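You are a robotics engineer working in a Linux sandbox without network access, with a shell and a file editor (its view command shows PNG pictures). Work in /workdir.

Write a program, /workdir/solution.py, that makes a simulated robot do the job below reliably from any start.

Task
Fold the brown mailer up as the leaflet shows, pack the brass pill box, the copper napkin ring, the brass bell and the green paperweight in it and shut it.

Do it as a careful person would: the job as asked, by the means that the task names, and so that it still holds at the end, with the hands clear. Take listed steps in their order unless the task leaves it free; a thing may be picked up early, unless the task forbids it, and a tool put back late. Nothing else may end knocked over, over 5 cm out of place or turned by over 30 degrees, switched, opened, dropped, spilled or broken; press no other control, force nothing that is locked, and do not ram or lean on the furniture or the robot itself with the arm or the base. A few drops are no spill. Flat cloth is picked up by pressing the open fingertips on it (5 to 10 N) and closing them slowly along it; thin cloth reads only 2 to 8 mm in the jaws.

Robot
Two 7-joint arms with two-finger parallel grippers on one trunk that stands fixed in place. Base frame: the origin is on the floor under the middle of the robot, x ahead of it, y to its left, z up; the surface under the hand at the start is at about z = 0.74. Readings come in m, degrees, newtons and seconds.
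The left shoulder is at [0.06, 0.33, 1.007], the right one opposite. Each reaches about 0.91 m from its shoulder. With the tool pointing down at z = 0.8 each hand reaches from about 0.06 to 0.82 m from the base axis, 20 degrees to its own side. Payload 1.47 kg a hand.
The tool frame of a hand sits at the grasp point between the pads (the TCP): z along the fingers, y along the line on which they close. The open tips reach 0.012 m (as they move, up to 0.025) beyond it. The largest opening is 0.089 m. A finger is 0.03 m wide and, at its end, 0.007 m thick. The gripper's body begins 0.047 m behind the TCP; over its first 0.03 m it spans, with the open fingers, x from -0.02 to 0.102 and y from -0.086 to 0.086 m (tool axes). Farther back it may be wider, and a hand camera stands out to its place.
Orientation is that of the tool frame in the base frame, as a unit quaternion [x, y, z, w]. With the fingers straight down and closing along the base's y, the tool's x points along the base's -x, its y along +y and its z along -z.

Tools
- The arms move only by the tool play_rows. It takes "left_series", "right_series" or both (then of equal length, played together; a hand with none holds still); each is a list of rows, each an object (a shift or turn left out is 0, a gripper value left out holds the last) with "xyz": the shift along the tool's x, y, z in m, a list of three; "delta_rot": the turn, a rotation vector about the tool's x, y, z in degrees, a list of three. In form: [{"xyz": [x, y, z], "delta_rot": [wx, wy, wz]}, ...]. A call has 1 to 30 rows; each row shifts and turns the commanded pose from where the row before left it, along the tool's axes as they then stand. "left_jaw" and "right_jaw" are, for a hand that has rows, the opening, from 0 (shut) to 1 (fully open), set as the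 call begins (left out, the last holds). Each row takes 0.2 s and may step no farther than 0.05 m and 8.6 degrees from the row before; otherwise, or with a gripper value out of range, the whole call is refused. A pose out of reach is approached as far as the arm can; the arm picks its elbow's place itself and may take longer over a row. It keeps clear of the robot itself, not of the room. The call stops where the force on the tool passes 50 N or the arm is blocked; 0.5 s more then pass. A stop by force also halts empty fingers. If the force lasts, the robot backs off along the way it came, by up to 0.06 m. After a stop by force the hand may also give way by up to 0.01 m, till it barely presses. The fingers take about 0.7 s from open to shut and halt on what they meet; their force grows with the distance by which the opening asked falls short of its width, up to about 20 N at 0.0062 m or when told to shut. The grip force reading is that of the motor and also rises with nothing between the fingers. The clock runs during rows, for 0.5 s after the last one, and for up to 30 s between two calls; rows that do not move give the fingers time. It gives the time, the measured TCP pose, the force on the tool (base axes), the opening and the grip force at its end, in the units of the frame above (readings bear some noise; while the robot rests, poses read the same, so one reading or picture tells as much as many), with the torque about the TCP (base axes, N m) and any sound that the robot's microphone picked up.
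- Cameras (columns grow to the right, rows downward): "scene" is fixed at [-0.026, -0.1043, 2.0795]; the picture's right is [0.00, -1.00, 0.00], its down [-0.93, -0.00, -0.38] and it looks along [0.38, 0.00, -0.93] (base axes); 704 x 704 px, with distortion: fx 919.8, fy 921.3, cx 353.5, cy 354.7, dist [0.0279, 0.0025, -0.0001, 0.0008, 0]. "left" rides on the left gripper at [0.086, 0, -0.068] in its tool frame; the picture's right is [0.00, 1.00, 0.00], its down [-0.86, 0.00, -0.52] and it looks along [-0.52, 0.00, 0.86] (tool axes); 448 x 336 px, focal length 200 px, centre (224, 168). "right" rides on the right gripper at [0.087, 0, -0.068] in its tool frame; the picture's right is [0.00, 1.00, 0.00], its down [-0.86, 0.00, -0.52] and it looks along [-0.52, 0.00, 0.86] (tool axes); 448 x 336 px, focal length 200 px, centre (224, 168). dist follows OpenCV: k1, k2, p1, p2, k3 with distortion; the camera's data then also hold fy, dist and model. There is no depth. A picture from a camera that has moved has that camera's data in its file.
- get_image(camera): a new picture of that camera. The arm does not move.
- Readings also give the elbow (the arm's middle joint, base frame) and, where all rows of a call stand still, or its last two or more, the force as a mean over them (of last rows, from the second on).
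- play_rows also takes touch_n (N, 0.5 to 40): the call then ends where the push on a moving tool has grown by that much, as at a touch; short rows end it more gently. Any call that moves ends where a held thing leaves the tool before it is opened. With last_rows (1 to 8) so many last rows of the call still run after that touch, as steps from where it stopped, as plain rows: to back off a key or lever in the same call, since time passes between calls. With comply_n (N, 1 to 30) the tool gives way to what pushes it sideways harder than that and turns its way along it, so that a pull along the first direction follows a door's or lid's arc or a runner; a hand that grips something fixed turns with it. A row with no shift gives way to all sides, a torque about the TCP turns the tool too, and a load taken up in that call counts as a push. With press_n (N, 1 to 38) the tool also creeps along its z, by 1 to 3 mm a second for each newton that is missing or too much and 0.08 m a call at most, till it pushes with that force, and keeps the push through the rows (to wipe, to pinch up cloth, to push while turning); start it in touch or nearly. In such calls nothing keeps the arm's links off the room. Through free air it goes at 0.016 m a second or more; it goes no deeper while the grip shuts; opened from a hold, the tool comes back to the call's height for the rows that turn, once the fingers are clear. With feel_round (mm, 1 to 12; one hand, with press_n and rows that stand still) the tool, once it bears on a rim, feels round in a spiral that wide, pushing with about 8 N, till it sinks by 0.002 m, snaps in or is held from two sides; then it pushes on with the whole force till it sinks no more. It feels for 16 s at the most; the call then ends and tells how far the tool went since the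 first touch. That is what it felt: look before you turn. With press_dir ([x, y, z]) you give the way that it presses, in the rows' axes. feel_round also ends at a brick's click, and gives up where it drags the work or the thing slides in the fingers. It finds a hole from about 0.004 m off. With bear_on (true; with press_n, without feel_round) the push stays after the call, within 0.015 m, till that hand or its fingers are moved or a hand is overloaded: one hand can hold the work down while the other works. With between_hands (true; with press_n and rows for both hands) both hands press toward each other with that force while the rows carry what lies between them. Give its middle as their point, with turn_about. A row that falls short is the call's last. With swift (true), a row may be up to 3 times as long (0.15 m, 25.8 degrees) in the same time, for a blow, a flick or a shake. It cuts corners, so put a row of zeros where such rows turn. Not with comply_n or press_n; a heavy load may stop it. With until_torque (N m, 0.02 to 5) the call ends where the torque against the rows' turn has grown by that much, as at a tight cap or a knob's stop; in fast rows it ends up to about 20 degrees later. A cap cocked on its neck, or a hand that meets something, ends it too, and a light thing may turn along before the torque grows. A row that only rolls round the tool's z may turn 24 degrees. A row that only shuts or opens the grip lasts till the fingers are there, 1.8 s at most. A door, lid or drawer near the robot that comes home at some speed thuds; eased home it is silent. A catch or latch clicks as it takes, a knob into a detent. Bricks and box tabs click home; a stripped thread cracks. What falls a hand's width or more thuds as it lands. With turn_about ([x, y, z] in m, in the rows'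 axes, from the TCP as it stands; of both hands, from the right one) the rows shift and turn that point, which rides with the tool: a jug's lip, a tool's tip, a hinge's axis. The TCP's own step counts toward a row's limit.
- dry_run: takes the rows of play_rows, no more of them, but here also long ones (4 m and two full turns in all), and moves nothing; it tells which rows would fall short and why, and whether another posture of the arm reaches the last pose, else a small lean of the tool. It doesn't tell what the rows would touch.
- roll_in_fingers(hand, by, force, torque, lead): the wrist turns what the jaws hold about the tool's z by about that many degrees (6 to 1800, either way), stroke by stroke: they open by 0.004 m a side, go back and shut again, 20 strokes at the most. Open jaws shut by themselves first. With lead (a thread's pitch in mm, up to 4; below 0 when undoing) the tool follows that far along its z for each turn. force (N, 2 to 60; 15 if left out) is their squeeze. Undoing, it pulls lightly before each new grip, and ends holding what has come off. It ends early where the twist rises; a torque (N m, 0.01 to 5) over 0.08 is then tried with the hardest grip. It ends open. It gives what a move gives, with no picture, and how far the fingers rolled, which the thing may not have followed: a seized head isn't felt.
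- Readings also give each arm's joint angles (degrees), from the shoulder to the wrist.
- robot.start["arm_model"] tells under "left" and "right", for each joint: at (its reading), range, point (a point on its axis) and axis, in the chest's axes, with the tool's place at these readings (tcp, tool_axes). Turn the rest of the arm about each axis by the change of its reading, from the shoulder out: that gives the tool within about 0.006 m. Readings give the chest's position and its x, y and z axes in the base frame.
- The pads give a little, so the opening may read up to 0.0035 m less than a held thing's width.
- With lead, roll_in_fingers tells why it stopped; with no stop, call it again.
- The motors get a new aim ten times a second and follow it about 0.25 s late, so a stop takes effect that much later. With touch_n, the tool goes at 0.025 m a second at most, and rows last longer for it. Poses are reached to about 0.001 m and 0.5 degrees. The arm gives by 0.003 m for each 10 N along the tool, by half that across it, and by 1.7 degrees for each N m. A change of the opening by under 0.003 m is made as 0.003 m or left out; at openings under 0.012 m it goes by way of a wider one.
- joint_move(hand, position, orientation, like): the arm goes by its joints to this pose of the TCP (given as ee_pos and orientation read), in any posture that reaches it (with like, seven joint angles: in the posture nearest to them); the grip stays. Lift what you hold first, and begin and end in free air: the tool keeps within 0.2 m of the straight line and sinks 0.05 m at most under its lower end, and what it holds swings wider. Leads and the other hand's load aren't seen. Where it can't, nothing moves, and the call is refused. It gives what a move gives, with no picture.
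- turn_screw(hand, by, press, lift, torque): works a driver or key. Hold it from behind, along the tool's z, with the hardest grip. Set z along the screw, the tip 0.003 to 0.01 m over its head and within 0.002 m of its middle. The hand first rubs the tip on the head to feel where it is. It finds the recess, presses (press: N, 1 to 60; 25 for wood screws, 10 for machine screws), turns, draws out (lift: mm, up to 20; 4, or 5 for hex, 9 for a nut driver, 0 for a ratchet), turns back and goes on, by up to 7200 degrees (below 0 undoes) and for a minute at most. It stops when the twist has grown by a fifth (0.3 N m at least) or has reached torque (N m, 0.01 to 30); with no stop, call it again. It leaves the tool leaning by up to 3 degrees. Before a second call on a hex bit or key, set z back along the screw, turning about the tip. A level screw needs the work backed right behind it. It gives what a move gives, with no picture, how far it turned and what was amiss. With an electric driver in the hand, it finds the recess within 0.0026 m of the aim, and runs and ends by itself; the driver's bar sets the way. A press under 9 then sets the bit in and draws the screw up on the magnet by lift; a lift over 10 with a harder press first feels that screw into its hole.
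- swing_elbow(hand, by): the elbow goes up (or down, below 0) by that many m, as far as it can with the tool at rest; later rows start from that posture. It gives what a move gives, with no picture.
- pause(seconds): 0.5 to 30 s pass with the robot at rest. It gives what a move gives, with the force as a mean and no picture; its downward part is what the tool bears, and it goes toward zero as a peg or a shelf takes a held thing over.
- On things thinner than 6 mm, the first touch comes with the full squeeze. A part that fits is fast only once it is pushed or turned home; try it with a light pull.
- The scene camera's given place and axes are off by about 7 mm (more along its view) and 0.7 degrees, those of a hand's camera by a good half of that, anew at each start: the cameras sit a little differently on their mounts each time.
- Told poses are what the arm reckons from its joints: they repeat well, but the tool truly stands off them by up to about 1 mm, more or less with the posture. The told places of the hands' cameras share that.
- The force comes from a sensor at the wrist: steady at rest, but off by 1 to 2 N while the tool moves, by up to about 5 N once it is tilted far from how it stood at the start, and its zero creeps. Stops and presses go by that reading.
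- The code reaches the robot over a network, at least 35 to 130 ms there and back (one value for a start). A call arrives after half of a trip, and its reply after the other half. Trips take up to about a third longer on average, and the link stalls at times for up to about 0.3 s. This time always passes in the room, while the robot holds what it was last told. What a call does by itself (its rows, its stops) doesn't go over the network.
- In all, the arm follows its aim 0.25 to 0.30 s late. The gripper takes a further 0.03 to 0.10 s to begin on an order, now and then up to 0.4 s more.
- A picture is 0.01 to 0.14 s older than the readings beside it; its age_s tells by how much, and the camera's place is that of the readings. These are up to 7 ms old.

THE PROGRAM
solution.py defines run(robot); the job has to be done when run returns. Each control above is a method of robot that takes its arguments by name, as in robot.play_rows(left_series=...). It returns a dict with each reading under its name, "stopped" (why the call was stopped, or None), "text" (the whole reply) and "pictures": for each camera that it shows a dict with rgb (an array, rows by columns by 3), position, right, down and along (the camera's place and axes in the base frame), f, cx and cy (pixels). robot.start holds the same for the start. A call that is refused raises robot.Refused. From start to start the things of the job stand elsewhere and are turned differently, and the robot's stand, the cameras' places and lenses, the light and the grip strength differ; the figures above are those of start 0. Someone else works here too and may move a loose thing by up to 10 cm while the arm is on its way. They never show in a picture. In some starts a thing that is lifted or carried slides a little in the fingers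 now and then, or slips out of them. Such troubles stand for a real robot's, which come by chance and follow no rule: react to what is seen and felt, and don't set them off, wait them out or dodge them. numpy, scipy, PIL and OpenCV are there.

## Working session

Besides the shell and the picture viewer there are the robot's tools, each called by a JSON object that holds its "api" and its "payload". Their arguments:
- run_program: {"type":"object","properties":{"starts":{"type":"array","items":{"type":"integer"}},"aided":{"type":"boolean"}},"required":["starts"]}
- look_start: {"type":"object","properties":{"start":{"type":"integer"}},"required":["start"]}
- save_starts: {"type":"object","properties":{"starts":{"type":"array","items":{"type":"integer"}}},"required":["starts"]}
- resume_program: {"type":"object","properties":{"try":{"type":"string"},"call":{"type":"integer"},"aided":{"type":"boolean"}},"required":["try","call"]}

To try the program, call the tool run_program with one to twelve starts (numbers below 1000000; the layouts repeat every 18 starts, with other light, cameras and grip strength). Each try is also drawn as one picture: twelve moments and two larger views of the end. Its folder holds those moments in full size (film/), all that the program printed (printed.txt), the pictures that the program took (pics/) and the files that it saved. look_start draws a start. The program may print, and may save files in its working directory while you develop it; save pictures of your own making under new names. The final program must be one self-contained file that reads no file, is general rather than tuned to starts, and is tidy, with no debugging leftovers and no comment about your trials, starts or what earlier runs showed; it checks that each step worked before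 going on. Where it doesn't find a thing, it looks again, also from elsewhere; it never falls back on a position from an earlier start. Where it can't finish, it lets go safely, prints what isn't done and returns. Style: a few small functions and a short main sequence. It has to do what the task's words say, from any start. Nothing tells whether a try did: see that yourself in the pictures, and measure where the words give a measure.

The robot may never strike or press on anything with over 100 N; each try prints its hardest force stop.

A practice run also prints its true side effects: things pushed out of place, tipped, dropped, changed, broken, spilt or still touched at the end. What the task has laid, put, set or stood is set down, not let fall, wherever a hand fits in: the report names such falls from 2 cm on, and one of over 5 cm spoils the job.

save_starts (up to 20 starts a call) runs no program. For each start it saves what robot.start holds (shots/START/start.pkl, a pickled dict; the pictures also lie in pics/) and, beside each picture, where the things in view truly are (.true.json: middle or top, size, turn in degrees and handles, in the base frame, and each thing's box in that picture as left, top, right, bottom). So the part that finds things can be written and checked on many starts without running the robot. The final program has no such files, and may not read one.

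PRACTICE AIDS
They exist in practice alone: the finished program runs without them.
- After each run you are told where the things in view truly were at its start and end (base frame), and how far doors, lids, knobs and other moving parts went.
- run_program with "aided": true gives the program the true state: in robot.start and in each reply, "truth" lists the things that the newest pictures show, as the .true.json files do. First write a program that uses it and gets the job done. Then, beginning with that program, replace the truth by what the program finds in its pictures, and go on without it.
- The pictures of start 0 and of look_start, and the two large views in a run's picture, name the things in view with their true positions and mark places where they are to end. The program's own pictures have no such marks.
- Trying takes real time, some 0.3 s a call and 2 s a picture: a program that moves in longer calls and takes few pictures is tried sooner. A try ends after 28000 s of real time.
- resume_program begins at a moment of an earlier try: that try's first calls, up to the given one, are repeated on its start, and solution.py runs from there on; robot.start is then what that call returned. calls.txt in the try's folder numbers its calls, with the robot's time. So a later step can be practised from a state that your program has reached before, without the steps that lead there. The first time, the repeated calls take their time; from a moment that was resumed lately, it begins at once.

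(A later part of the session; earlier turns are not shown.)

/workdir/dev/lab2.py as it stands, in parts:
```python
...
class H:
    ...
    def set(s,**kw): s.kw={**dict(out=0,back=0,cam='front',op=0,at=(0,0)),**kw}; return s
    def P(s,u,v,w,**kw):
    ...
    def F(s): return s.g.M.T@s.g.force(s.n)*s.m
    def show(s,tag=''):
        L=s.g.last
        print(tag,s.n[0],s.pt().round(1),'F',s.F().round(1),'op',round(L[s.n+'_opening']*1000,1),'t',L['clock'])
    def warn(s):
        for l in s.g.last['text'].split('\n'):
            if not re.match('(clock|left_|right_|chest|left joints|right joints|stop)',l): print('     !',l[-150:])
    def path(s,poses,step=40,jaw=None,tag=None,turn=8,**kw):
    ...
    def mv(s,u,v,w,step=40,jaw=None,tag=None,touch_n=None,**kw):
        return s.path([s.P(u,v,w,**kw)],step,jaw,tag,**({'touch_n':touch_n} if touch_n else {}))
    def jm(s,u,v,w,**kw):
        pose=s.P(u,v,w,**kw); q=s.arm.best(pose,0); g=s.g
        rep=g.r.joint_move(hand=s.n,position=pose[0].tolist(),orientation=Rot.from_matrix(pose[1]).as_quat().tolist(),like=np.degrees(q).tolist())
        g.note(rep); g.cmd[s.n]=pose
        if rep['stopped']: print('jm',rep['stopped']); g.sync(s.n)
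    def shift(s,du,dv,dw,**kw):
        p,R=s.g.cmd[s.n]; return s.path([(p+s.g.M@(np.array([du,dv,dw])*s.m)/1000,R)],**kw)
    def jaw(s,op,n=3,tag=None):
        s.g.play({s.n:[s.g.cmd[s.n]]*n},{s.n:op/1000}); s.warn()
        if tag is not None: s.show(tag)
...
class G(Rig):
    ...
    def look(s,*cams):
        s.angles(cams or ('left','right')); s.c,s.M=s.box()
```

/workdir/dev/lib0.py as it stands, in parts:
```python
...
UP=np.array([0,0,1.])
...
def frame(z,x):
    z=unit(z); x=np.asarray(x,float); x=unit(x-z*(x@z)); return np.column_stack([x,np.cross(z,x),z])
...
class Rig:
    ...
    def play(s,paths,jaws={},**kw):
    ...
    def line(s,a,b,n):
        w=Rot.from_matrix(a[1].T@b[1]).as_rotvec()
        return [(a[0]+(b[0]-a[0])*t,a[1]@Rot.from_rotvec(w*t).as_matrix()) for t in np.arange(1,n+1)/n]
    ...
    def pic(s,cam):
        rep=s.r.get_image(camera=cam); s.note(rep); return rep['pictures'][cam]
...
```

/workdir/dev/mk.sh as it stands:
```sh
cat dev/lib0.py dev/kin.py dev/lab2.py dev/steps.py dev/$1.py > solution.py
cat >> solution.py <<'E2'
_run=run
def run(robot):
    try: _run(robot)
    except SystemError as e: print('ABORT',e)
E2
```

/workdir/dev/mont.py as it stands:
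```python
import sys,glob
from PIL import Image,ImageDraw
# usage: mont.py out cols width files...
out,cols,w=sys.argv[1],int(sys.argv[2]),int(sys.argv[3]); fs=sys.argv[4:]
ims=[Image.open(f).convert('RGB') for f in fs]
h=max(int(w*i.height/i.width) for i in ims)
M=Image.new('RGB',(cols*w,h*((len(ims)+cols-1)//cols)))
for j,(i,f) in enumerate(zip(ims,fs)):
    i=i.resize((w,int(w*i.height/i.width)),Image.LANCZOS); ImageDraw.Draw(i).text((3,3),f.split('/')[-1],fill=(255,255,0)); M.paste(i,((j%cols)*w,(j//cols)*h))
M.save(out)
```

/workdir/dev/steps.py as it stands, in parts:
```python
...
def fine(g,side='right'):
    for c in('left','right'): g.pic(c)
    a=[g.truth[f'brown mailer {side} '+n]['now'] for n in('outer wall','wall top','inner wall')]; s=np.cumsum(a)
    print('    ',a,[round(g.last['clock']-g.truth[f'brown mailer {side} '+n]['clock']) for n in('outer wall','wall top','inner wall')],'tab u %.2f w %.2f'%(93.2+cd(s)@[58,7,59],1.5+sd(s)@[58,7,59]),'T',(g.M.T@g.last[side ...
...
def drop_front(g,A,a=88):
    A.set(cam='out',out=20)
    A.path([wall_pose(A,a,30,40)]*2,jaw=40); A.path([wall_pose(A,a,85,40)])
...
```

{"api": "resume_program", "payload": {"try": "051_start17", "call": 311, "aided": true}}

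```text
start 17: the program ran to its end; ended at 310 s after 89 calls; force stops 0; side effects: none; picture: runs/055_start17/film.png
truly, at the start (base frame, m): brown mailer middle [0.475, -0.036, 0.741], turned -85.0 degrees; brass pill box middle [0.407, 0.306, 0.751], turned 72.0 degrees; brown mailer inside top [0.479, -0.036, 0.743], turned -85.0 degrees; copper napkin ring middle [0.607, 0.298, 0.753], turned 92.0 degrees; brass bell middle [0.394, -0.298, 0.756], turned -61.0 degrees; green paperweight middle [0.634, -0.183, 0.749], turned 23.0 degrees; brown mailer left inner wall middle [0.459, 0.15, 0.741], turned to 0.0 degrees (shut 90.0, open 0.0); brown mailer left wall top middle [0.461, 0.118, 0.741], turned to 0.0 degrees (shut 90.0, open 0.0); brown mailer left outer wall middle [0.464, 0.086, 0.741], turned to -0.0 degrees (shut 90.0, open 0.0); brown mailer left back ear middle [0.551, 0.087, 0.741], turned to 0.0 degrees (shut 90.0, open 0.0); brown mailer left front ear middle [0.378, 0.072, 0.741], turned to -0.0 degrees (shut 90.0, open 0.0); brown mailer right front ear middle [0.398, -0.16, 0.741], turned to -0.0 degrees (shut 90.0, open 0.0); brown mailer right wall top middle [0.488, -0.191, 0.741], turned to 0.0 degrees (shut 90.0, open 0.0); brown mailer right inner wall middle [0.491, -0.222, 0.741], turned to 0.0 degrees (shut 90.0, open 0.0); brown mailer right outer wall middle [0.485, -0.159, 0.741], turned to -0.0 degrees (shut 90.0, open 0.0); brown mailer left lid wing middle [0.641, 0.082, 0.741], turned to 0.0 degrees (shut 90.0, open 0.0)
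truly, at the end (base frame, m): brown mailer middle [0.488, -0.046, 0.741], turned -91.0 degrees; brass pill box middle [0.407, 0.306, 0.751], turned 72.0 degrees; brown mailer inside top [0.492, -0.046, 0.743], turned -91.0 degrees; copper napkin ring middle [0.607, 0.298, 0.753], turned 92.0 degrees; brass bell middle [0.392, -0.377, 0.756], turned -60.0 degrees; green paperweight middle [0.634, -0.183, 0.749], turned 23.0 degrees; brown mailer left wall top middle [0.489, 0.044, 0.8], turned to 80.4 degrees (shut 90.0, open 0.0); brown mailer left lid wing middle [0.553, 0.056, 0.858], turned to -3.6 degrees (shut 90.0, open 0.0); brown mailer left inner wall middle [0.489, 0.04, 0.772], turned to 98.8 degrees (shut 90.0, open 0.0); brown mailer left outer wall middle [0.489, 0.047, 0.771], turned to 89.6 degrees (shut 90.0, open 0.0); brown mailer left back ear middle [0.523, 0.043, 0.77], turned to 89.5 degrees (shut 90.0, open 0.0); brown mailer left front ear middle [0.456, 0.044, 0.77], turned to 89.5 degrees (shut 90.0, open 0.0); brown mailer front wall middle [0.428, -0.045, 0.77], turned to 88.9 degrees (shut 90.0, open 0.0); brown mailer right wall top middle [0.486, -0.136, 0.8], turned to 90.1 degrees (shut 90.0, open 0.0); brown mailer right front ear middle [0.453, -0.136, 0.77], turned to 89.5 degrees (shut 90.0, open 0.0); brown mailer right inner wall middle [0.486, -0.133, 0.771], turned to 89.2 degrees (shut 90.0, open 0.0)
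truly, parts that move: brown mailer left inner wall turns from 90 (shut) to 0 (open) degrees: 0 at the start, 0 to 106.8 on the way, 98.8 at the end; brown mailer left wall top turns from 90 (shut) to 0 (open) degrees: 0 at the start, 0 to 99.6 on the way, 80.4 at the end; brown mailer left outer wall turns from 90 (shut) to 0 (open) degrees: -0 at the start, -0.5 to 90.4 on the way, 89.6 at the end; brown mailer left back ear turns from 90 (shut) to 0 (open) degrees: 0 at the start, 0 to 90 on the way, 89.5 at the end; brown mailer left front ear turns from 90 (shut) to 0 (open) degrees: -0 at the start, -0 to 90 on the way, 89.5 at the end; brown mailer right front ear turns from 90 (shut) to 0 (open) degrees: -0 at the start, -0 to 89.5 on the way, 89.5 at the end; brown mailer right wall top turns from 90 (shut) to 0 (open) degrees: 0 at the start, 0 to 90.1 on the way, 90.1 at the end; brown mailer right inner wall turns from 90 (shut) to 0 (open) degrees: 0 at the start, 0 to 89.2 on the way, 89.2 at the end
F [-0.4  0.3 -0.5] op 43.5 t 278.8
down l [200.2   0.4   9.5] F [ 0.2  0.4 -1. ] op 43.5 t 280.2
   ANG fw=88 lbe=82 lfe=81 liw=4 low=8 lwt=4 rbe=90 rfe=90 riw=89 row=90 rwt=90 [0.488, -0.046, 0.741] -91.0 0
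15 l [191.9   0.4  26.4] F [ 1.4  0.7 -0.6] op 44.1 t 281.3
   ANG fw=88 lbe=82 lfe=81 liw=8 low=14 lwt=9 rbe=90 riw=89 row=90 rwt=90 [0.488, -0.046, 0.742] -91.0 0
30 l [174.6   0.1  47.7] F [ 0.6  0.5 -0.7] op 44.1 t 282.8
   ANG fw=88 lbe=82 lfe=81 liw=9 llw=-4 low=26 lwt=10 riw=89 row=90 rwt=90 [0.489, -0.047, 0.742] -91.0 0
50 l [149.   -0.   67.4] F [ 0.5  0.3 -0.6] op 44.1 t 284.0
   ANG fw=88 lbe=84 lfe=85 liw=6 llw=-4 low=46 lwt=7 rfe=90 riw=89 row=90 rwt=90 [0.489, -0.047, 0.742] -91.0 0
70 l [120.7  -0.9  74.5] F [ 0.7  0.3 -1. ] op 44.1 t 285.3
   ANG fw=88 lfe=87 liw=4 llw=-4 low=68 lwt=5 rfe=90 riw=89 row=90 rwt=90 [0.489, -0.047, 0.742] -91.0 0
90 l [93.3 -0.  78.1] F [ 1.2 -0.  -0.2] op 44.1 t 286.6
   ANG fw=88 lbe=90 lfe=90 liw=3 llw=-4 low=89 lwt=4 rfe=90 riw=89 row=90 rwt=90 [0.489, -0.047, 0.742] -91.0 0
   ANG bw=87 fw=88 llw=-4 low=42 rbe=90 rfe=90 riw=89 row=90 rwt=90 [0.489, -0.046, 0.742] -91.0 0
up l [98.8  0.3 98.9] F [ 0.5  0.3 -0.8] op 39.7 t 293.6
   ANG fw=88 lfe=90 liw=4 llw=-4 low=90 lwt=4 rfe=90 riw=89 row=90 rwt=90 [0.489, -0.046, 0.742] -91.0 0
over l [57.4  0.8 41.6] F [-0.4  0.2  3.8] op 40.0 t 296.6
   ANG fw=88 lbe=90 lfe=90 liw=22 low=90 lwt=100 rfe=90 riw=89 row=90 rwt=90 [0.489, -0.046, 0.741] -91.0 0
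(26, 36) l [94.4  9.7 26.7] F [-2.3 -0.7  1.1] op 36.0 t 297.9
     [90.3, 99.3, 43.2] [0, 0, 0] tab u 50.32 w 11.34 T [-0.04  0.01  0.02] 0.9
(19, 28) l [94.8 24.6 19.4] F [-1.8 -0.4  0.5] op 28.4 t 299.2
     [90.0, 98.8, 59.3] [0, 0, 0] tab u 64.28 w 3.69 T [-0.02  0.03  0.02] 0.8
(18, 18) l [94.  24.7 19.6] F [-3.1 -1.9  4.1] op 21.2 t 300.7
     [88.9, 84.2, 81.8] [0, 0, 0] tab u 71.99 w 3.37 T [-0.13 -0.33  0.11] 11.3
sq l [90.1 24.9 20.2] F [-1.2 -1.9  5.1] op 9.6 t 301.9
     [89.8, 73.4, 106.8] [0, 0, 0] tab u 86.70 w 2.52 T [-0.05  0.12 -0.04] 14.1
10 l [90.1 25.  20.2] F [-0.6 -1.5  7. ] op 9.6 t 302.9
20 l [90.3 25.1 19.3] F [ 0.3 -4.6 13.6] op 9.6 t 303.6
     ! heard: click, click
30 l [90.1 25.5 16.5] F [-0.5 -1.1 16.2] op 9.6 t 304.4
     [89.7, 80.3, 100.1] [0, 0, 0] tab u 86.71 w 1.71 T [ 0.17  0.13 -0.08] 14.8
     [89.6, 80.4, 98.8] [0, 0, 0] tab u 85.48 w 1.73 T [-0.03  0.02  0.02] 0.3
   ANG fw=89 lbe=90 lfe=90 liw=99 llw=-4 low=90 lwt=80 rfe=90 riw=89 rwt=90 [0.488, -0.046, 0.741] -91.0 0
```

View /workdir/runs/055_start17/film.png

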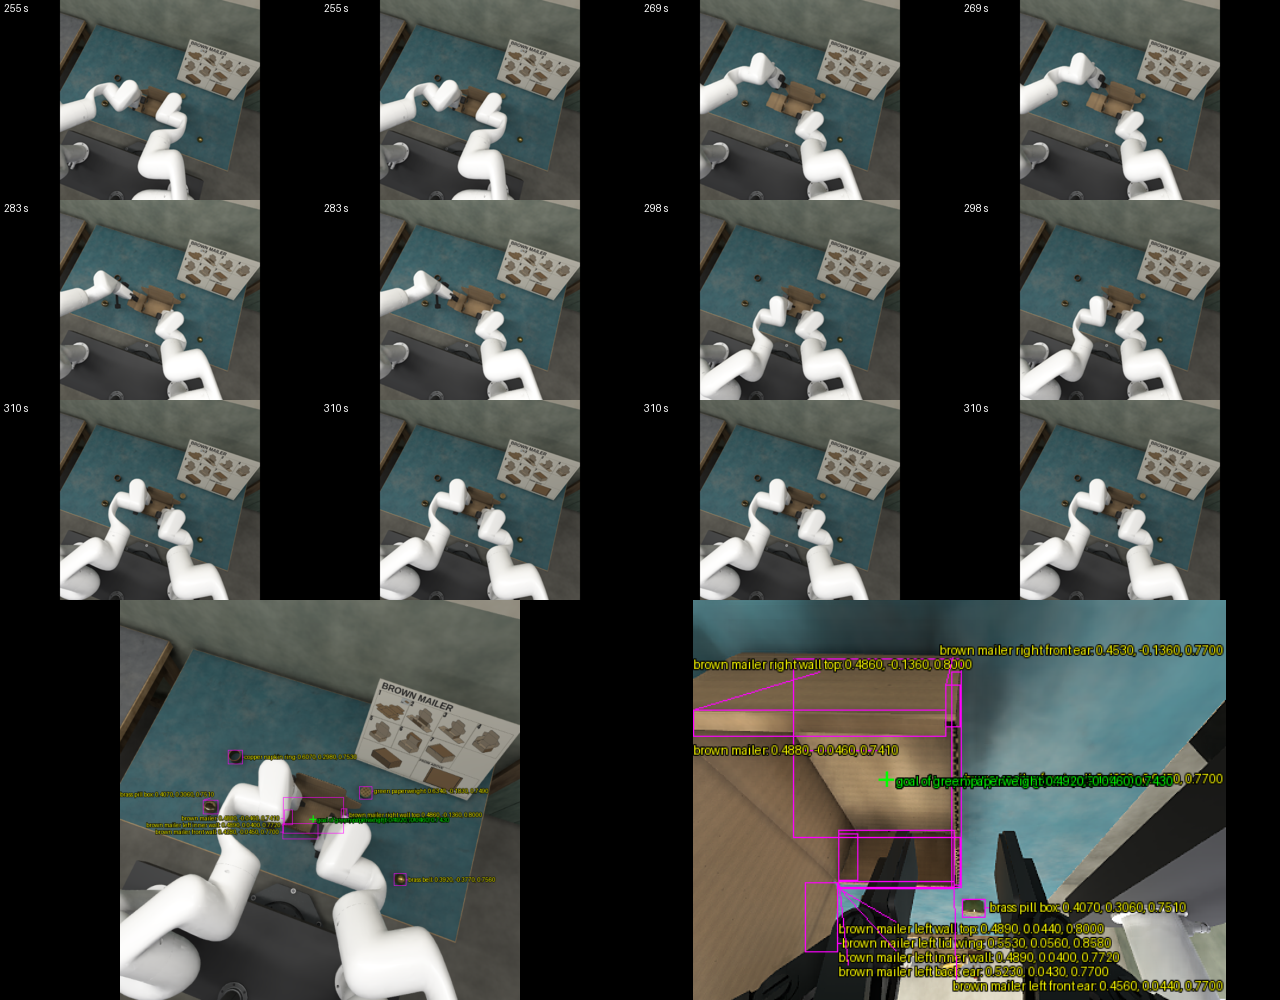

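```bash
cd /workdir; head -18 runs/055_start17/printed.txt; tail -22 runs/055_start17/calls.txt
```

```text
   ANG lbe=82 lfe=81 llw=19 rfe=90 riw=89 row=90 rwt=90 [0.488, -0.046, 0.741] -91.0 0
pinch r [ 35.7 -60.2  31.1] F [-0.9 -0.6 -0.1] op 2.9 t 262.3
55 l [115.6  54.7 124.6] F [-0.4 -1.1 -0.6] op 0.0 t 265.8
   ANG bw=88 fw=88 lbe=82 l=-4 rfe=90 riw=89 row=90 rwt=90 [0.488, -0.047, 0.742] -91.0 0
65 l [115.7  64.6 125.2] F [-0.  -0.9 -0.3] op 0.0 t 266.9
   ANG bw=86 fw=88 lbe=82 llw=-4 l=-6 rfe=90 riw=89 row=90 rwt=90 [0.488, -0.047, 0.742] -91.0 0
75 l [115.8  73.9 124.8] F [-0.3 -1.3 -0.3] op 0.0 t 267.8
   ANG bw=86 fw=88 lbe=82 llw=-15 l=-6 rfe=90 riw=89 row=90 rwt=90 [0.489, -0.047, 0.742] -92.0 0
85 l [115.7  84.8 125.3] F [ 0.4 -1.4 -0.3] op 0.0 t 268.7
   ANG bw=85 fw=88 lbe=82 llw=-23 l=-7 rfe=90 riw=89 row=90 rwt=90 [0.489, -0.047, 0.742] -92.0 0
92 l [115.5  90.9 124.4] F [-0.  -2.2 -0.6] op 0.0 t 269.6
   ANG bw=84 fw=88 lbe=82 llw=-25 l=-10 rfe=90 riw=89 row=90 rwt=90 [0.489, -0.047, 0.742] -92.0 0
   ANG bw=87 fw=88 lfe=81 llw=-4 rbe=90 rfe=90 riw=89 row=90 rwt=90 [0.488, -0.046, 0.742] -91.0 0
lifted r [ 35.2 -60.3  59.6] F [-0.7 -0.4 -0.8] op 2.9 t 276.7
   ANG bw=87 fw=88 rbe=90 rfe=90 riw=89 row=90 rwt=90 [0.488, -0.046, 0.77] -91.0 0
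under l [202.8   0.3   6.3] F [-0.4  0.3 -0.5] op 43.5 t 278.8
down l [200.2   0.4   9.5] F [ 0.2  0.4 -1. ] op 43.5 t 280.2
   ANG fw=88 lbe=82 lfe=81 liw=4 low=8 lwt=4 rbe=90 rfe=90 riw=89 row=90 rwt=90 [0.488, -0.046, 0.741] -91.0 0
379 299.3 s get_image
380 300.7 s play_rows
381 300.7 s get_image
382 300.8 s get_image
383 301.9 s play_rows
384 302.0 s get_image
385 302.0 s get_image
386 302.9 s play_rows
387 303.6 s play_rows
388 304.4 s play_rows
389 304.5 s get_image
390 304.5 s get_image
391 305.3 s play_rows
392 306.5 s play_rows
393 307.9 s play_rows
394 307.9 s get_image
395 308.0 s get_image
396 309.0 s play_rows
397 310.0 s play_rows
398 310.0 s get_image
399 310.1 s get_image
400 310.1 s get_image
```

```bash
cd /workdir
cat >> dev/steps.py <<'E'
def pack(g,A,name,u,v):
    t=g.truth[name]; c=np.array(t['centre']); sh=np.array([.06,-.33*A.s])
    A.set(cam='front',back=-13,op=42)
    az=lambda p: np.arctan2(p[1]-sh[1],p[0]-sh[0])
    drop=A.P(u*A.s,v,9.5); Z=Rot.from_euler('z',az(c)-az(drop[0])).as_matrix()
    foot=g.c+g.M@np.array([u,v,3])/1000
    grip=(np.array([c[0],c[1],.74])+Z@(drop[0]-foot),Z@drop[1])
    up=lambda p,h:(p[0]+UP*h/1000,p[1])
    A.path([up(grip,130)],jaw=70); g.pic(A.n)
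    A.path([up(grip,40),grip],step=25); A.jaw(t['size'][0]*1000-8,4,tag='grip')
    A.path([up(grip,120)],tag='up'); A.path([up(grip,120)]*4,tag='weigh')
    A.path([A.P(u*A.s+60,-25,125),A.P(u*A.s,v-12,75)]); g.pic(A.n)
    A.path([A.P(u*A.s,v,45),up(drop,5),drop],step=15,tag='down')
    A.jaw(t['size'][0]*1000+7)
    A.path([A.P(u*A.s,v,45),A.P(u*A.s,v-12,75),A.P(u*A.s+60,-25,125)])
E
cat > dev/e15.py <<'E'
def run(robot):
    g=G(robot); g.look('left','right','scene')
    A=g.R; B=g.L; cams=[A.n,B.n]
    B.set(cam='front',back=-30,op=10); B.P(0,0,0)
    for want in (25,30,36,40):
        B.shift(*((B.F()-(0,0,want))*(.3,.3,.36)),tag=want); fine(g,B.n)
    B.path([B.P(90,25,16)]); B.path([B.P(90,25,16)]*2,jaw=24); B.path([B.P(90,10,50,back=-15),B.P(90,0,85,back=0),B.P(150,-30,130,back=0)]); fine(g,B.n)
    drop_front(g,A); A.mv(200,-60,160); g.look('left','right','scene')
    pack(g,B,'brass pill box',31,-19); pack(g,B,'copper napkin ring',-31,-19)
    B.mv(220,-40,150)
    A.set(cam='front',back=-13).jm(150,-30,160)
    pack(g,A,'green paperweight',-31,27); pack(g,A,'brass bell',31,27)
    g.look('right'); A.mv(220,-40,150); g.look('left','right','scene')
E
sh dev/mk.sh e15
```

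```text
(no output)
```

{"api": "resume_program", "payload": {"try": "055_start17", "call": 388, "aided": true}}

```text
start 17: the program ran to its end; ended at 321 s after 29 calls; force stops 0; side effects: none; picture: runs/056_start17/film.png
truly, at the start (base frame, m): brown mailer middle [0.475, -0.036, 0.741], turned -85.0 degrees; brass pill box middle [0.407, 0.306, 0.751], turned 72.0 degrees; brown mailer inside top [0.479, -0.036, 0.743], turned -85.0 degrees; copper napkin ring middle [0.607, 0.298, 0.753], turned 92.0 degrees; brass bell middle [0.394, -0.298, 0.756], turned -61.0 degrees; green paperweight middle [0.634, -0.183, 0.749], turned 23.0 degrees; brown mailer left inner wall middle [0.459, 0.15, 0.741], turned to 0.0 degrees (shut 90.0, open 0.0); brown mailer left wall top middle [0.461, 0.118, 0.741], turned to 0.0 degrees (shut 90.0, open 0.0); brown mailer left outer wall middle [0.464, 0.086, 0.741], turned to -0.0 degrees (shut 90.0, open 0.0); brown mailer left back ear middle [0.551, 0.087, 0.741], turned to 0.0 degrees (shut 90.0, open 0.0); brown mailer left front ear middle [0.378, 0.072, 0.741], turned to -0.0 degrees (shut 90.0, open 0.0); brown mailer right front ear middle [0.398, -0.16, 0.741], turned to -0.0 degrees (shut 90.0, open 0.0); brown mailer right wall top middle [0.488, -0.191, 0.741], turned to 0.0 degrees (shut 90.0, open 0.0); brown mailer right inner wall middle [0.491, -0.222, 0.741], turned to 0.0 degrees (shut 90.0, open 0.0); brown mailer right outer wall middle [0.485, -0.159, 0.741], turned to -0.0 degrees (shut 90.0, open 0.0); brown mailer left lid wing middle [0.641, 0.082, 0.741], turned to 0.0 degrees (shut 90.0, open 0.0)
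truly, at the end (base frame, m): brown mailer middle [0.488, -0.046, 0.741], turned -91.0 degrees; brass pill box middle [0.407, 0.306, 0.751], turned 72.0 degrees; brown mailer inside top [0.492, -0.046, 0.743], turned -91.0 degrees; copper napkin ring middle [0.607, 0.298, 0.753], turned 92.0 degrees; green paperweight middle [0.634, -0.183, 0.749], turned 23.0 degrees; brown mailer right lid wing middle [0.548, -0.15, 0.858], turned to 0.3 degrees (shut 90.0, open 0.0); brown mailer right wall top middle [0.486, -0.136, 0.8], turned to 90.1 degrees (shut 90.0, open 0.0); brown mailer right outer wall middle [0.486, -0.14, 0.771], turned to 89.5 degrees (shut 90.0, open 0.0); brown mailer right inner wall middle [0.486, -0.132, 0.771], turned to 89.2 degrees (shut 90.0, open 0.0); brown mailer tuck flap middle [0.553, -0.047, 0.94], turned to -1.2 degrees (shut 90.0, open 0.0); brown mailer lid middle [0.549, -0.047, 0.857], turned to -1.1 degrees (shut 90.0, open 0.0); brown mailer front wall middle [0.428, -0.045, 0.77], turned to 88.9 degrees (shut 90.0, open 0.0); brown mailer left front ear middle [0.456, 0.045, 0.77], turned to 89.5 degrees (shut 90.0, open 0.0); brown mailer left outer wall middle [0.489, 0.048, 0.771], turned to 89.5 degrees (shut 90.0, open 0.0); brown mailer left wall top middle [0.489, 0.044, 0.8], turned to 90.3 degrees (shut 90.0, open 0.0); brown mailer left inner wall middle [0.489, 0.04, 0.771], turned to 89.0 degrees (shut 90.0, open 0.0)
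truly, parts that move: brown mailer left inner wall turns from 90 (shut) to 0 (open) degrees: 0 at the start, 0 to 106.8 on the way, 89 at the end; brown mailer left wall top turns from 90 (shut) to 0 (open) degrees: 0 at the start, 0 to 99.6 on the way, 90.3 at the end; brown mailer left outer wall turns from 90 (shut) to 0 (open) degrees: -0 at the start, -0.5 to 90.4 on the way, 89.5 at the end; brown mailer left back ear turns from 90 (shut) to 0 (open) degrees: 0 at the start, 0 to 90 on the way, 89.5 at the end; brown mailer left front ear turns from 90 (shut) to 0 (open) degrees: -0 at the start, -0 to 90 on the way, 89.5 at the end; brown mailer right front ear turns from 90 (shut) to 0 (open) degrees: -0 at the start, -0 to 89.5 on the way, 89.5 at the end; brown mailer right wall top turns from 90 (shut) to 0 (open) degrees: 0 at the start, 0 to 90.1 on the way, 90.1 at the end; brown mailer right inner wall turns from 90 (shut) to 0 (open) degrees: 0 at the start, 0 to 89.2 on the way, 89.2 at the end
   ANG fw=88 lbe=90 lfe=90 liw=100 llw=-4 low=90 lwt=80 rfe=90 riw=89 row=90 rwt=90 [0.489, -0.046, 0.741] -91.0 0
25 l [90.1 24.7 15.1] F [-0.1 -2.2 19.3] op 9.6 t 305.4
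     [89.7, 80.4, 100.0] [0, 0, 0] tab u 86.71 w 1.70 T [ 0.12  0.13 -0.08] 14.0
30 l [90.1 24.6 14.4] F [ 0.2 -2.8 25.1] op 9.6 t 306.3
     [89.6, 82.2, 98.2] [0, 0, 0] tab u 86.68 w 1.50 T [-0.06  0.18 -0.08] 13.9
36 l [90.1 24.8 13.8] F [-0.9 -1.6 30.4] op 9.6 t 307.1
     [89.6, 86.3, 94.2] [0, 0, 0] tab u 86.73 w 1.00 T [-0.3   0.2  -0.06] 14.1
40 l [89.9 24.6 13.3] F [-1.  -3.9 36.6] op 9.6 t 308.0
     [89.6, 90.3, 90.2] [0, 0, 0] tab u 86.71 w 0.51 T [-0.54  0.29  0.  ] 14.1
   resync left [-0.0016  0.0005 -0.0032]
   resync left [ 0.0006 -0.0016 -0.0068]
     [89.5, 90.3, 89.0] [0, 0, 0] tab u 85.47 w 0.54 T [-0.03  0.07  0.01] 0.1
   ANG fw=89 lbe=90 lfe=90 liw=89 llw=-4 low=90 lwt=90 row=90 rwt=90 [0.488, -0.046, 0.741] -91.0 0
   resync left [-0.0001  0.0007  0.0392]
     ! left hand out of reach, approached as far as the arm can: row 5 (row 5: joint 7 at its end (1 is at the shoulder); short by 0.019 m and 1.0 degrees)
ABORT reach
```

```bash
cd /workdir; cat >> dev/lab2.py <<'E'
def split(h,pose):
    p,R=pose; z=R[:,2]; a=np.cross(-UP,z); tilt=a/max(np.linalg.norm(a),1e-9)*np.arccos(np.clip(-z[2],-1,1))
    x=Rot.from_rotvec(-tilt).apply(R[:,0]); d=p[:2]-(.06,-.33*h.s)
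    return np.r_[p,tilt,(np.arctan2(x[1],x[0])-np.arctan2(d[1],d[0])+np.pi)%(2*np.pi)-np.pi]
def join(h,s):
    d=s[:2]-(.06,-.33*h.s); a=s[6]+np.arctan2(d[1],d[0])
    return s[:3],Rot.from_rotvec(s[3:6]).as_matrix()@frame(-UP,(np.cos(a),np.sin(a),0))
def swing(h,pose,**kw):
    a,b=split(h,h.g.cmd[h.n]),split(h,pose)
    n=int(max(np.linalg.norm((b-a)[:3])/.035,(np.linalg.norm((b-a)[3:])+np.linalg.norm((b-a)[:2])*2)/.13))+1
    h.path([join(h,a+(b-a)*t) for t in np.arange(1,n+1)/n],**kw)
def both(g,fs,jaw=None,tag=None,step=15):
    rows={}
    for h in(g.L,g.R): rows[h.n]=[]
    c={h.n:g.cmd[h.n] for h in(g.L,g.R)}
    for f in fs:
        p={h.n:f(h) for h in(g.L,g.R)}
        n=max(max(1,int(np.ceil(np.linalg.norm(p[k][0]-c[k][0])*1000/step)),int(np.ceil(np.degrees(Rot.from_matrix(c[k][1].T@p[k][1]).magnitude())/8))) for k in p)
        for k in p: rows[k]+=g.line(c[k],p[k],n)
        c=p
    g.play(rows,{} if jaw is None else {k:jaw/1000 for k in rows}); g.L.warn()
    if 'out of reach' in g.last['text']: raise SystemError('reach')
    if tag is not None: g.L.show(tag); g.R.show(tag)
E
python3 - <<'E'
s=open('/workdir/dev/steps.py').read()
s=s.replace("Z=Rot.from_euler('z',az(c)-az(drop[0])).as_matrix()","Z=Rot.from_euler('z',az(c)-az(drop[0])-A.s*.6).as_matrix()")
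s=s.replace("A.path([up(grip,130)],jaw=70)","swing(A,up(grip,130),jaw=70)").replace("A.path([A.P(u*A.s+60,-25,125),A.P(u*A.s,v-12,75)])","swing(A,A.P(60,-35,125)); A.path([A.P(u*A.s,v-12,75)])").replace("A.P(u*A.s+60,-25,125)])","A.P(60,-35,125)])")
open('/workdir/dev/steps.py','w').write(s)
E
cat > dev/e15.py <<'E'
def run(robot):
    g=G(robot); g.look('left','right','scene')
    A=g.R; B=g.L; cams=[A.n,B.n]
    print(g.last['left_joint angles'],g.last['right_joint angles'])
    B.set(cam='in').jm(150,-40,190)
    g.truth['brass pill box']=dict(centre=[.407,.306,.751],size=[.045]); g.truth['brass bell']=dict(centre=[.392,-.377,.751],size=[.038])
    pack(g,B,'brass pill box',31,-19); pack(g,B,'copper napkin ring',-31,-19)
    swing(B,B.P(220,-40,150,cam='in'))
    swing(A,A.set(cam='in',back=-13).P(200,-60,160))
    pack(g,A,'green paperweight',-31,27); pack(g,A,'brass bell',31,27)
    g.look('right'); swing(A,A.P(220,-40,150,cam='in')); g.look('left','right','scene')
E
sh dev/mk.sh e15; tail -3 runs/056_start17/calls.txt
```

```text
415 318.9 s play_rows
416 319.0 s get_image
417 321.0 s play_rows
```

{"api": "resume_program", "payload": {"try": "056_start17", "call": 416, "aided": true}}

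```text
start 17: the program ran to its end; ended at 387 s after 40 calls; force stops 1, the hardest at 61 N; side effects: ware weight is still touched; picture: runs/057_start17/film.png
truly, at the start (base frame, m): brown mailer middle [0.475, -0.036, 0.741], turned -85.0 degrees; brass pill box middle [0.407, 0.306, 0.751], turned 72.0 degrees; brown mailer inside top [0.479, -0.036, 0.743], turned -85.0 degrees; copper napkin ring middle [0.607, 0.298, 0.753], turned 92.0 degrees; brass bell middle [0.394, -0.298, 0.756], turned -61.0 degrees; green paperweight middle [0.634, -0.183, 0.749], turned 23.0 degrees; brown mailer left inner wall middle [0.459, 0.15, 0.741], turned to 0.0 degrees (shut 90.0, open 0.0); brown mailer left wall top middle [0.461, 0.118, 0.741], turned to 0.0 degrees (shut 90.0, open 0.0); brown mailer left outer wall middle [0.464, 0.086, 0.741], turned to -0.0 degrees (shut 90.0, open 0.0); brown mailer left back ear middle [0.551, 0.087, 0.741], turned to 0.0 degrees (shut 90.0, open 0.0); brown mailer left front ear middle [0.378, 0.072, 0.741], turned to -0.0 degrees (shut 90.0, open 0.0); brown mailer right front ear middle [0.398, -0.16, 0.741], turned to -0.0 degrees (shut 90.0, open 0.0); brown mailer right wall top middle [0.488, -0.191, 0.741], turned to 0.0 degrees (shut 90.0, open 0.0); brown mailer right inner wall middle [0.491, -0.222, 0.741], turned to 0.0 degrees (shut 90.0, open 0.0); brown mailer right outer wall middle [0.485, -0.159, 0.741], turned to -0.0 degrees (shut 90.0, open 0.0); brown mailer left lid wing middle [0.641, 0.082, 0.741], turned to 0.0 degrees (shut 90.0, open 0.0)
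truly, at the end (base frame, m): brown mailer middle [0.441, 0.032, 0.8], turned -103.0 degrees; brass pill box middle [0.442, -0.026, 0.766], turned -91.0 degrees; brown mailer inside top [0.442, 0.032, 0.796], turned -103.0 degrees; copper napkin ring middle [0.455, 0.018, 0.766], turned 76.0 degrees; brass bell middle [0.392, -0.377, 0.756], turned -60.0 degrees; brown mailer front wall middle [0.467, 0.026, 0.86], turned to 91.2 degrees (shut 90.0, open 0.0); brown mailer right wall top middle [0.477, -0.069, 0.802], turned to 89.6 degrees (shut 90.0, open 0.0); brown mailer right inner wall middle [0.45, -0.059, 0.801], turned to 89.6 degrees (shut 90.0, open 0.0); brown mailer lid middle [0.555, 0.005, 0.744], turned to -2.5 degrees (shut 90.0, open 0.0); brown mailer right outer wall middle [0.448, -0.066, 0.801], turned to 89.5 degrees (shut 90.0, open 0.0); brown mailer back wall middle [0.471, 0.025, 0.743], turned to 90.9 degrees (shut 90.0, open 0.0); brown mailer right lid wing middle [0.532, -0.095, 0.743], turned to -2.6 degrees (shut 90.0, open 0.0); brown mailer left wall top middle [0.518, 0.107, 0.802], turned to 90.2 degrees (shut 90.0, open 0.0); brown mailer left inner wall middle [0.489, 0.109, 0.801], turned to 89.1 degrees (shut 90.0, open 0.0); brown mailer left outer wall middle [0.49, 0.116, 0.801], turned to 89.5 degrees (shut 90.0, open 0.0); brown mailer tuck flap middle [0.635, -0.013, 0.744], turned to 0.9 degrees (shut 90.0, open 0.0)
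truly, parts that move: brown mailer left inner wall turns from 90 (shut) to 0 (open) degrees: 0 at the start, 0 to 100.1 on the way, 89.1 at the end; brown mailer left wall top turns from 90 (shut) to 0 (open) degrees: 0 at the start, 0 to 90.7 on the way, 90.2 at the end; brown mailer left outer wall turns from 90 (shut) to 0 (open) degrees: -0 at the start, -0 to 89.7 on the way, 89.5 at the end; brown mailer left back ear turns from 90 (shut) to 0 (open) degrees: 0 at the start, 0 to 89.5 on the way, 89.5 at the end; brown mailer left front ear turns from 90 (shut) to 0 (open) degrees: -0 at the start, -0 to 89.5 on the way, 89.5 at the end; brown mailer right front ear turns from 90 (shut) to 0 (open) degrees: -0 at the start, -0 to 89.5 on the way, 89.5 at the end; brown mailer right wall top turns from 90 (shut) to 0 (open) degrees: 0 at the start, 0 to 90.1 on the way, 89.6 at the end; brown mailer right inner wall turns from 90 (shut) to 0 (open) degrees: 0 at the start, 0 to 89.6 on the way, 89.6 at the end
   ANG bw=89 fw=89 lfe=90 llw=-4 lwt=90 rfe=90 riw=89 row=90 rwt=90 [0.488, -0.046, 0.741] -91.0 0
[105.7, 92.4, -113.8, 149.2, 71.8, 91.2, 174.8] [30.2, -17.9, -27.2, 143.2, 14.8, 52.3, 85.7]
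grip l [350.6 -87.2   6.7] F [-0.2  0.2  0.7] op 44.4 t 330.9
up l [350.  -87.3 126.2] F [-0.2  0.2 -0.8] op 44.4 t 332.1
weigh l [349.8 -87.3 126.9] F [-0.2 -0.1 -0.5] op 44.4 t 333.5
down l [-31.7 -19.5   9.8] F [-0.4 -0.1 -0.8] op 44.4 t 341.3
grip l [345.  112.4   7. ] F [-0.1 -0.1  0.2] op 43.5 t 350.8
up l [344.8 111.7 126.6] F [-0.5  0.1 -0.8] op 43.5 t 352.0
weigh l [345.1 112.7 126.6] F [-0.1 -0.1 -0.2] op 43.5 t 353.4
down l [ 30.1 -19.6  10.4] F [-0.2  0.  -0.5] op 43.5 t 359.4
grip r [134.7 148.8   6.8] F [-0.7 -0.3 -0.3] op 42.9 t 378.6
up r [136.2 148.9 126.9] F [-0.7 -0.4 -1.2] op 42.9 t 380.6
weigh r [136.  148.9 126.9] F [-0.8 -0.5 -1.3] op 42.9 t 382.0
   stopped: stopped in row 6 (right hand): the force on the tool passed its limit at 61 N (the reading
ABORT force
```

View /workdir/runs/057_start17/film.png

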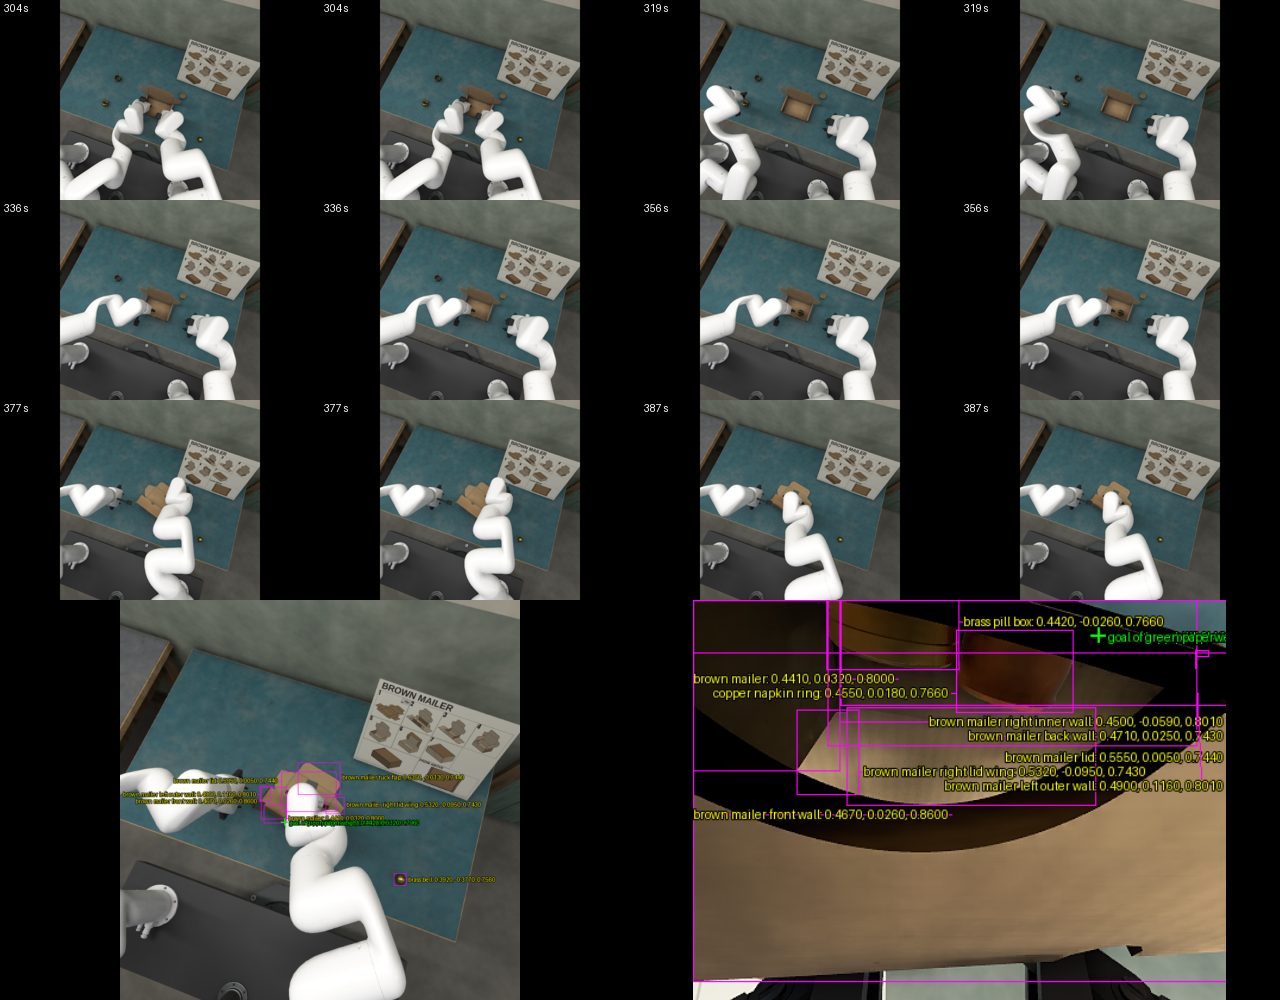

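```bash
cd /workdir; tail -14 runs/057_start17/calls.txt; python3 - <<'E'
s=open('/workdir/dev/steps.py').read()
s=s.replace("def pack(g,A,name,u,v):","def pack(g,A,name,u,v,turn=.6,H=130):").replace("A.s*.6","A.s*turn").replace("up(grip,130)","up(grip,H)").replace("up(grip,120)","up(grip,H)").replace("swing(A,A.P(60,-35,125))","swing(A,A.P(60,-35,H)); A.mv(60,-35,125)")
open('/workdir/dev/steps.py','w').write(s)
E
cat > dev/e15.py <<'E'
def run(robot):
    g=G(robot); g.look('left','right','scene')
    A=g.R; B=g.L; cams=[A.n,B.n]
    g.truth['brass bell']=dict(centre=[.392,-.377,.751],size=[.038])
    swing(A,A.set(cam='in',back=-13).P(200,-60,260))
    pack(g,A,'green paperweight',-31,27,2.5,260); pack(g,A,'brass bell',31,27)
    g.look('right'); swing(A,A.P(220,-40,150,cam='in')); g.look('left','right','scene')
E
sh dev/mk.sh e15
```

```text
443 360.8 s play_rows
444 362.1 s play_rows
445 365.4 s play_rows
446 371.8 s play_rows
447 374.1 s play_rows
448 374.2 s get_image
449 376.8 s play_rows
450 378.6 s play_rows
451 380.6 s play_rows
452 382.0 s play_rows
453 384.4 s play_rows
454 385.6 s play_rows
455 385.7 s get_image
456 387.3 s play_rows
```

{"api": "resume_program", "payload": {"try": "057_start17", "call": 446, "aided": true}}

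```text
start 17: the program ran to its end; ended at 420 s after 35 calls; force stops 0; side effects: none; picture: runs/058_start17/film.png
truly, at the start (base frame, m): brown mailer middle [0.475, -0.036, 0.741], turned -85.0 degrees; brass pill box middle [0.407, 0.306, 0.751], turned 72.0 degrees; brown mailer inside top [0.479, -0.036, 0.743], turned -85.0 degrees; copper napkin ring middle [0.607, 0.298, 0.753], turned 92.0 degrees; brass bell middle [0.394, -0.298, 0.756], turned -61.0 degrees; green paperweight middle [0.634, -0.183, 0.749], turned 23.0 degrees; brown mailer left inner wall middle [0.459, 0.15, 0.741], turned to 0.0 degrees (shut 90.0, open 0.0); brown mailer left wall top middle [0.461, 0.118, 0.741], turned to 0.0 degrees (shut 90.0, open 0.0); brown mailer left outer wall middle [0.464, 0.086, 0.741], turned to -0.0 degrees (shut 90.0, open 0.0); brown mailer left back ear middle [0.551, 0.087, 0.741], turned to 0.0 degrees (shut 90.0, open 0.0); brown mailer left front ear middle [0.378, 0.072, 0.741], turned to -0.0 degrees (shut 90.0, open 0.0); brown mailer right front ear middle [0.398, -0.16, 0.741], turned to -0.0 degrees (shut 90.0, open 0.0); brown mailer right wall top middle [0.488, -0.191, 0.741], turned to 0.0 degrees (shut 90.0, open 0.0); brown mailer right inner wall middle [0.491, -0.222, 0.741], turned to 0.0 degrees (shut 90.0, open 0.0); brown mailer right outer wall middle [0.485, -0.159, 0.741], turned to -0.0 degrees (shut 90.0, open 0.0); brown mailer left lid wing middle [0.641, 0.082, 0.741], turned to 0.0 degrees (shut 90.0, open 0.0)
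truly, at the end (base frame, m): brown mailer middle [0.488, -0.046, 0.741], turned -91.0 degrees; brass pill box middle [0.468, -0.077, 0.754], turned -3.0 degrees; brown mailer inside top [0.492, -0.046, 0.743], turned -91.0 degrees; copper napkin ring middle [0.469, -0.015, 0.756], turned 20.0 degrees; brass bell middle [0.392, -0.378, 0.756], turned -56.0 degrees; green paperweight middle [0.515, -0.015, 0.752], turned -175.0 degrees; brown mailer right lid wing middle [0.548, -0.15, 0.858], turned to 0.3 degrees (shut 90.0, open 0.0); brown mailer left lid wing middle [0.553, 0.056, 0.858], turned to -3.6 degrees (shut 90.0, open 0.0); brown mailer right wall top middle [0.486, -0.136, 0.8], turned to 90.1 degrees (shut 90.0, open 0.0); brown mailer left wall top middle [0.489, 0.044, 0.8], turned to 90.3 degrees (shut 90.0, open 0.0); brown mailer right outer wall middle [0.486, -0.14, 0.771], turned to 89.5 degrees (shut 90.0, open 0.0); brown mailer left outer wall middle [0.489, 0.048, 0.771], turned to 89.5 degrees (shut 90.0, open 0.0); brown mailer right inner wall middle [0.486, -0.132, 0.771], turned to 89.2 degrees (shut 90.0, open 0.0); brown mailer left inner wall middle [0.489, 0.04, 0.771], turned to 89.0 degrees (shut 90.0, open 0.0); brown mailer tuck flap middle [0.553, -0.047, 0.94], turned to -1.2 degrees (shut 90.0, open 0.0); brown mailer lid middle [0.549, -0.047, 0.857], turned to -1.1 degrees (shut 90.0, open 0.0)
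truly, parts that move: brown mailer left inner wall turns from 90 (shut) to 0 (open) degrees: 0 at the start, 0 to 89 on the way, 89 at the end; brown mailer left wall top turns from 90 (shut) to 0 (open) degrees: 0 at the start, 0 to 90.3 on the way, 90.3 at the end; brown mailer left outer wall turns from 90 (shut) to 0 (open) degrees: -0 at the start, -0 to 89.5 on the way, 89.5 at the end; brown mailer left back ear turns from 90 (shut) to 0 (open) degrees: 0 at the start, 0 to 0 on the way, 0 at the end; brown mailer left front ear turns from 90 (shut) to 0 (open) degrees: -0 at the start, -0 to 89.5 on the way, 89.5 at the end; brown mailer right front ear turns from 90 (shut) to 0 (open) degrees: -0 at the start, -0 to 89.5 on the way, 89.5 at the end; brown mailer right wall top turns from 90 (shut) to 0 (open) degrees: 0 at the start, 0 to 90.1 on the way, 90.1 at the end; brown mailer right inner wall turns from 90 (shut) to 0 (open) degrees: 0 at the start, 0 to 89.2 on the way, 89.2 at the end
   ANG lfe=90 liw=89 llw=-4 low=90 lwt=90 rfe=90 riw=89 row=90 rwt=90 [0.488, -0.046, 0.741] -91.0 0
grip r [133.3 148.4   7.1] F [-1.1 -0.5 -0.1] op 42.3 t 381.2
up r [134.4 148.3 266.9] F [-0.6 -0.2 -1.7] op 42.3 t 383.2
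weigh r [134.2 148.4 267.3] F [-0.7 -0.5 -1.3] op 42.3 t 384.6
down r [-31.7  26.2  11. ] F [-0.8 -0.4 -0.9] op 42.3 t 394.6
grip r [332.9 -89.5   6.9] F [-0.9 -0.5  0.3] op 33.1 t 404.3
   stopped: stopped in row 3 (right hand): the held thing left the tool; the commanded pose is now the
up r [332.5 -89.7  71.1] F [-0.9 -0.5 -0.7] op 29.9 t 405.5
weigh r [332.4 -90.4 136.9] F [-0.9 -0.4 -0.4] op 29.9 t 407.1
down r [30.8 27.1  9.8] F [-0.6 -0.6 -0.3] op 29.9 t 413.8
   ANG bw=89 fw=89 liw=89 llw=-4 lwt=90 rfe=90 riw=89 row=90 rwt=90 [0.488, -0.046, 0.741] -91.0 0
   ANG fw=89 liw=89 llw=-4 low=90 lwt=90 riw=89 row=90 rwt=90 [0.488, -0.046, 0.741] -91.0 0
```

```bash
cd /workdir; ls runs/058_start17/pics runs/057_start17/pics | grep png; tail -22 runs/058_start17/calls.txt | tr '\n' ';'
```

```text
464_left.png
465_left.png
466_right.png
467_scene.png
470_left.png
478_left.png
483_left.png
491_left.png
498_right.png
506_right.png
499_left.png
500_right.png
501_scene.png
504_right.png
513_right.png
518_right.png
526_right.png
531_right.png
533_left.png
534_right.png
535_scene.png
460 392.6 s get_image;461 394.6 s play_rows;462 396.0 s play_rows;463 397.7 s play_rows;464 400.5 s play_rows;465 400.5 s get_image;466 402.3 s play_rows;467 404.3 s play_rows;468 405.5 s play_rows;469 407.1 s play_rows;470 409.9 s play_rows;471 410.6 s play_rows;472 411.8 s play_rows;473 411.8 s get_image;474 413.8 s play_rows;475 415.2 s play_rows;476 416.8 s play_rows;477 416.8 s get_image;478 419.8 s play_rows;479 419.8 s get_image;480 419.9 s get_image;481 419.9 s get_image;
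```

```bash
cd /workdir; python3 dev/mont.py /tmp/m.png 3 600 runs/057_start17/pics/470_left.png runs/057_start17/pics/483_left.png runs/058_start17/pics/518_right.png runs/058_start17/pics/513_right.png runs/058_start17/pics/531_right.png runs/058_start17/pics/534_right.png
```

```text
(no output)
```

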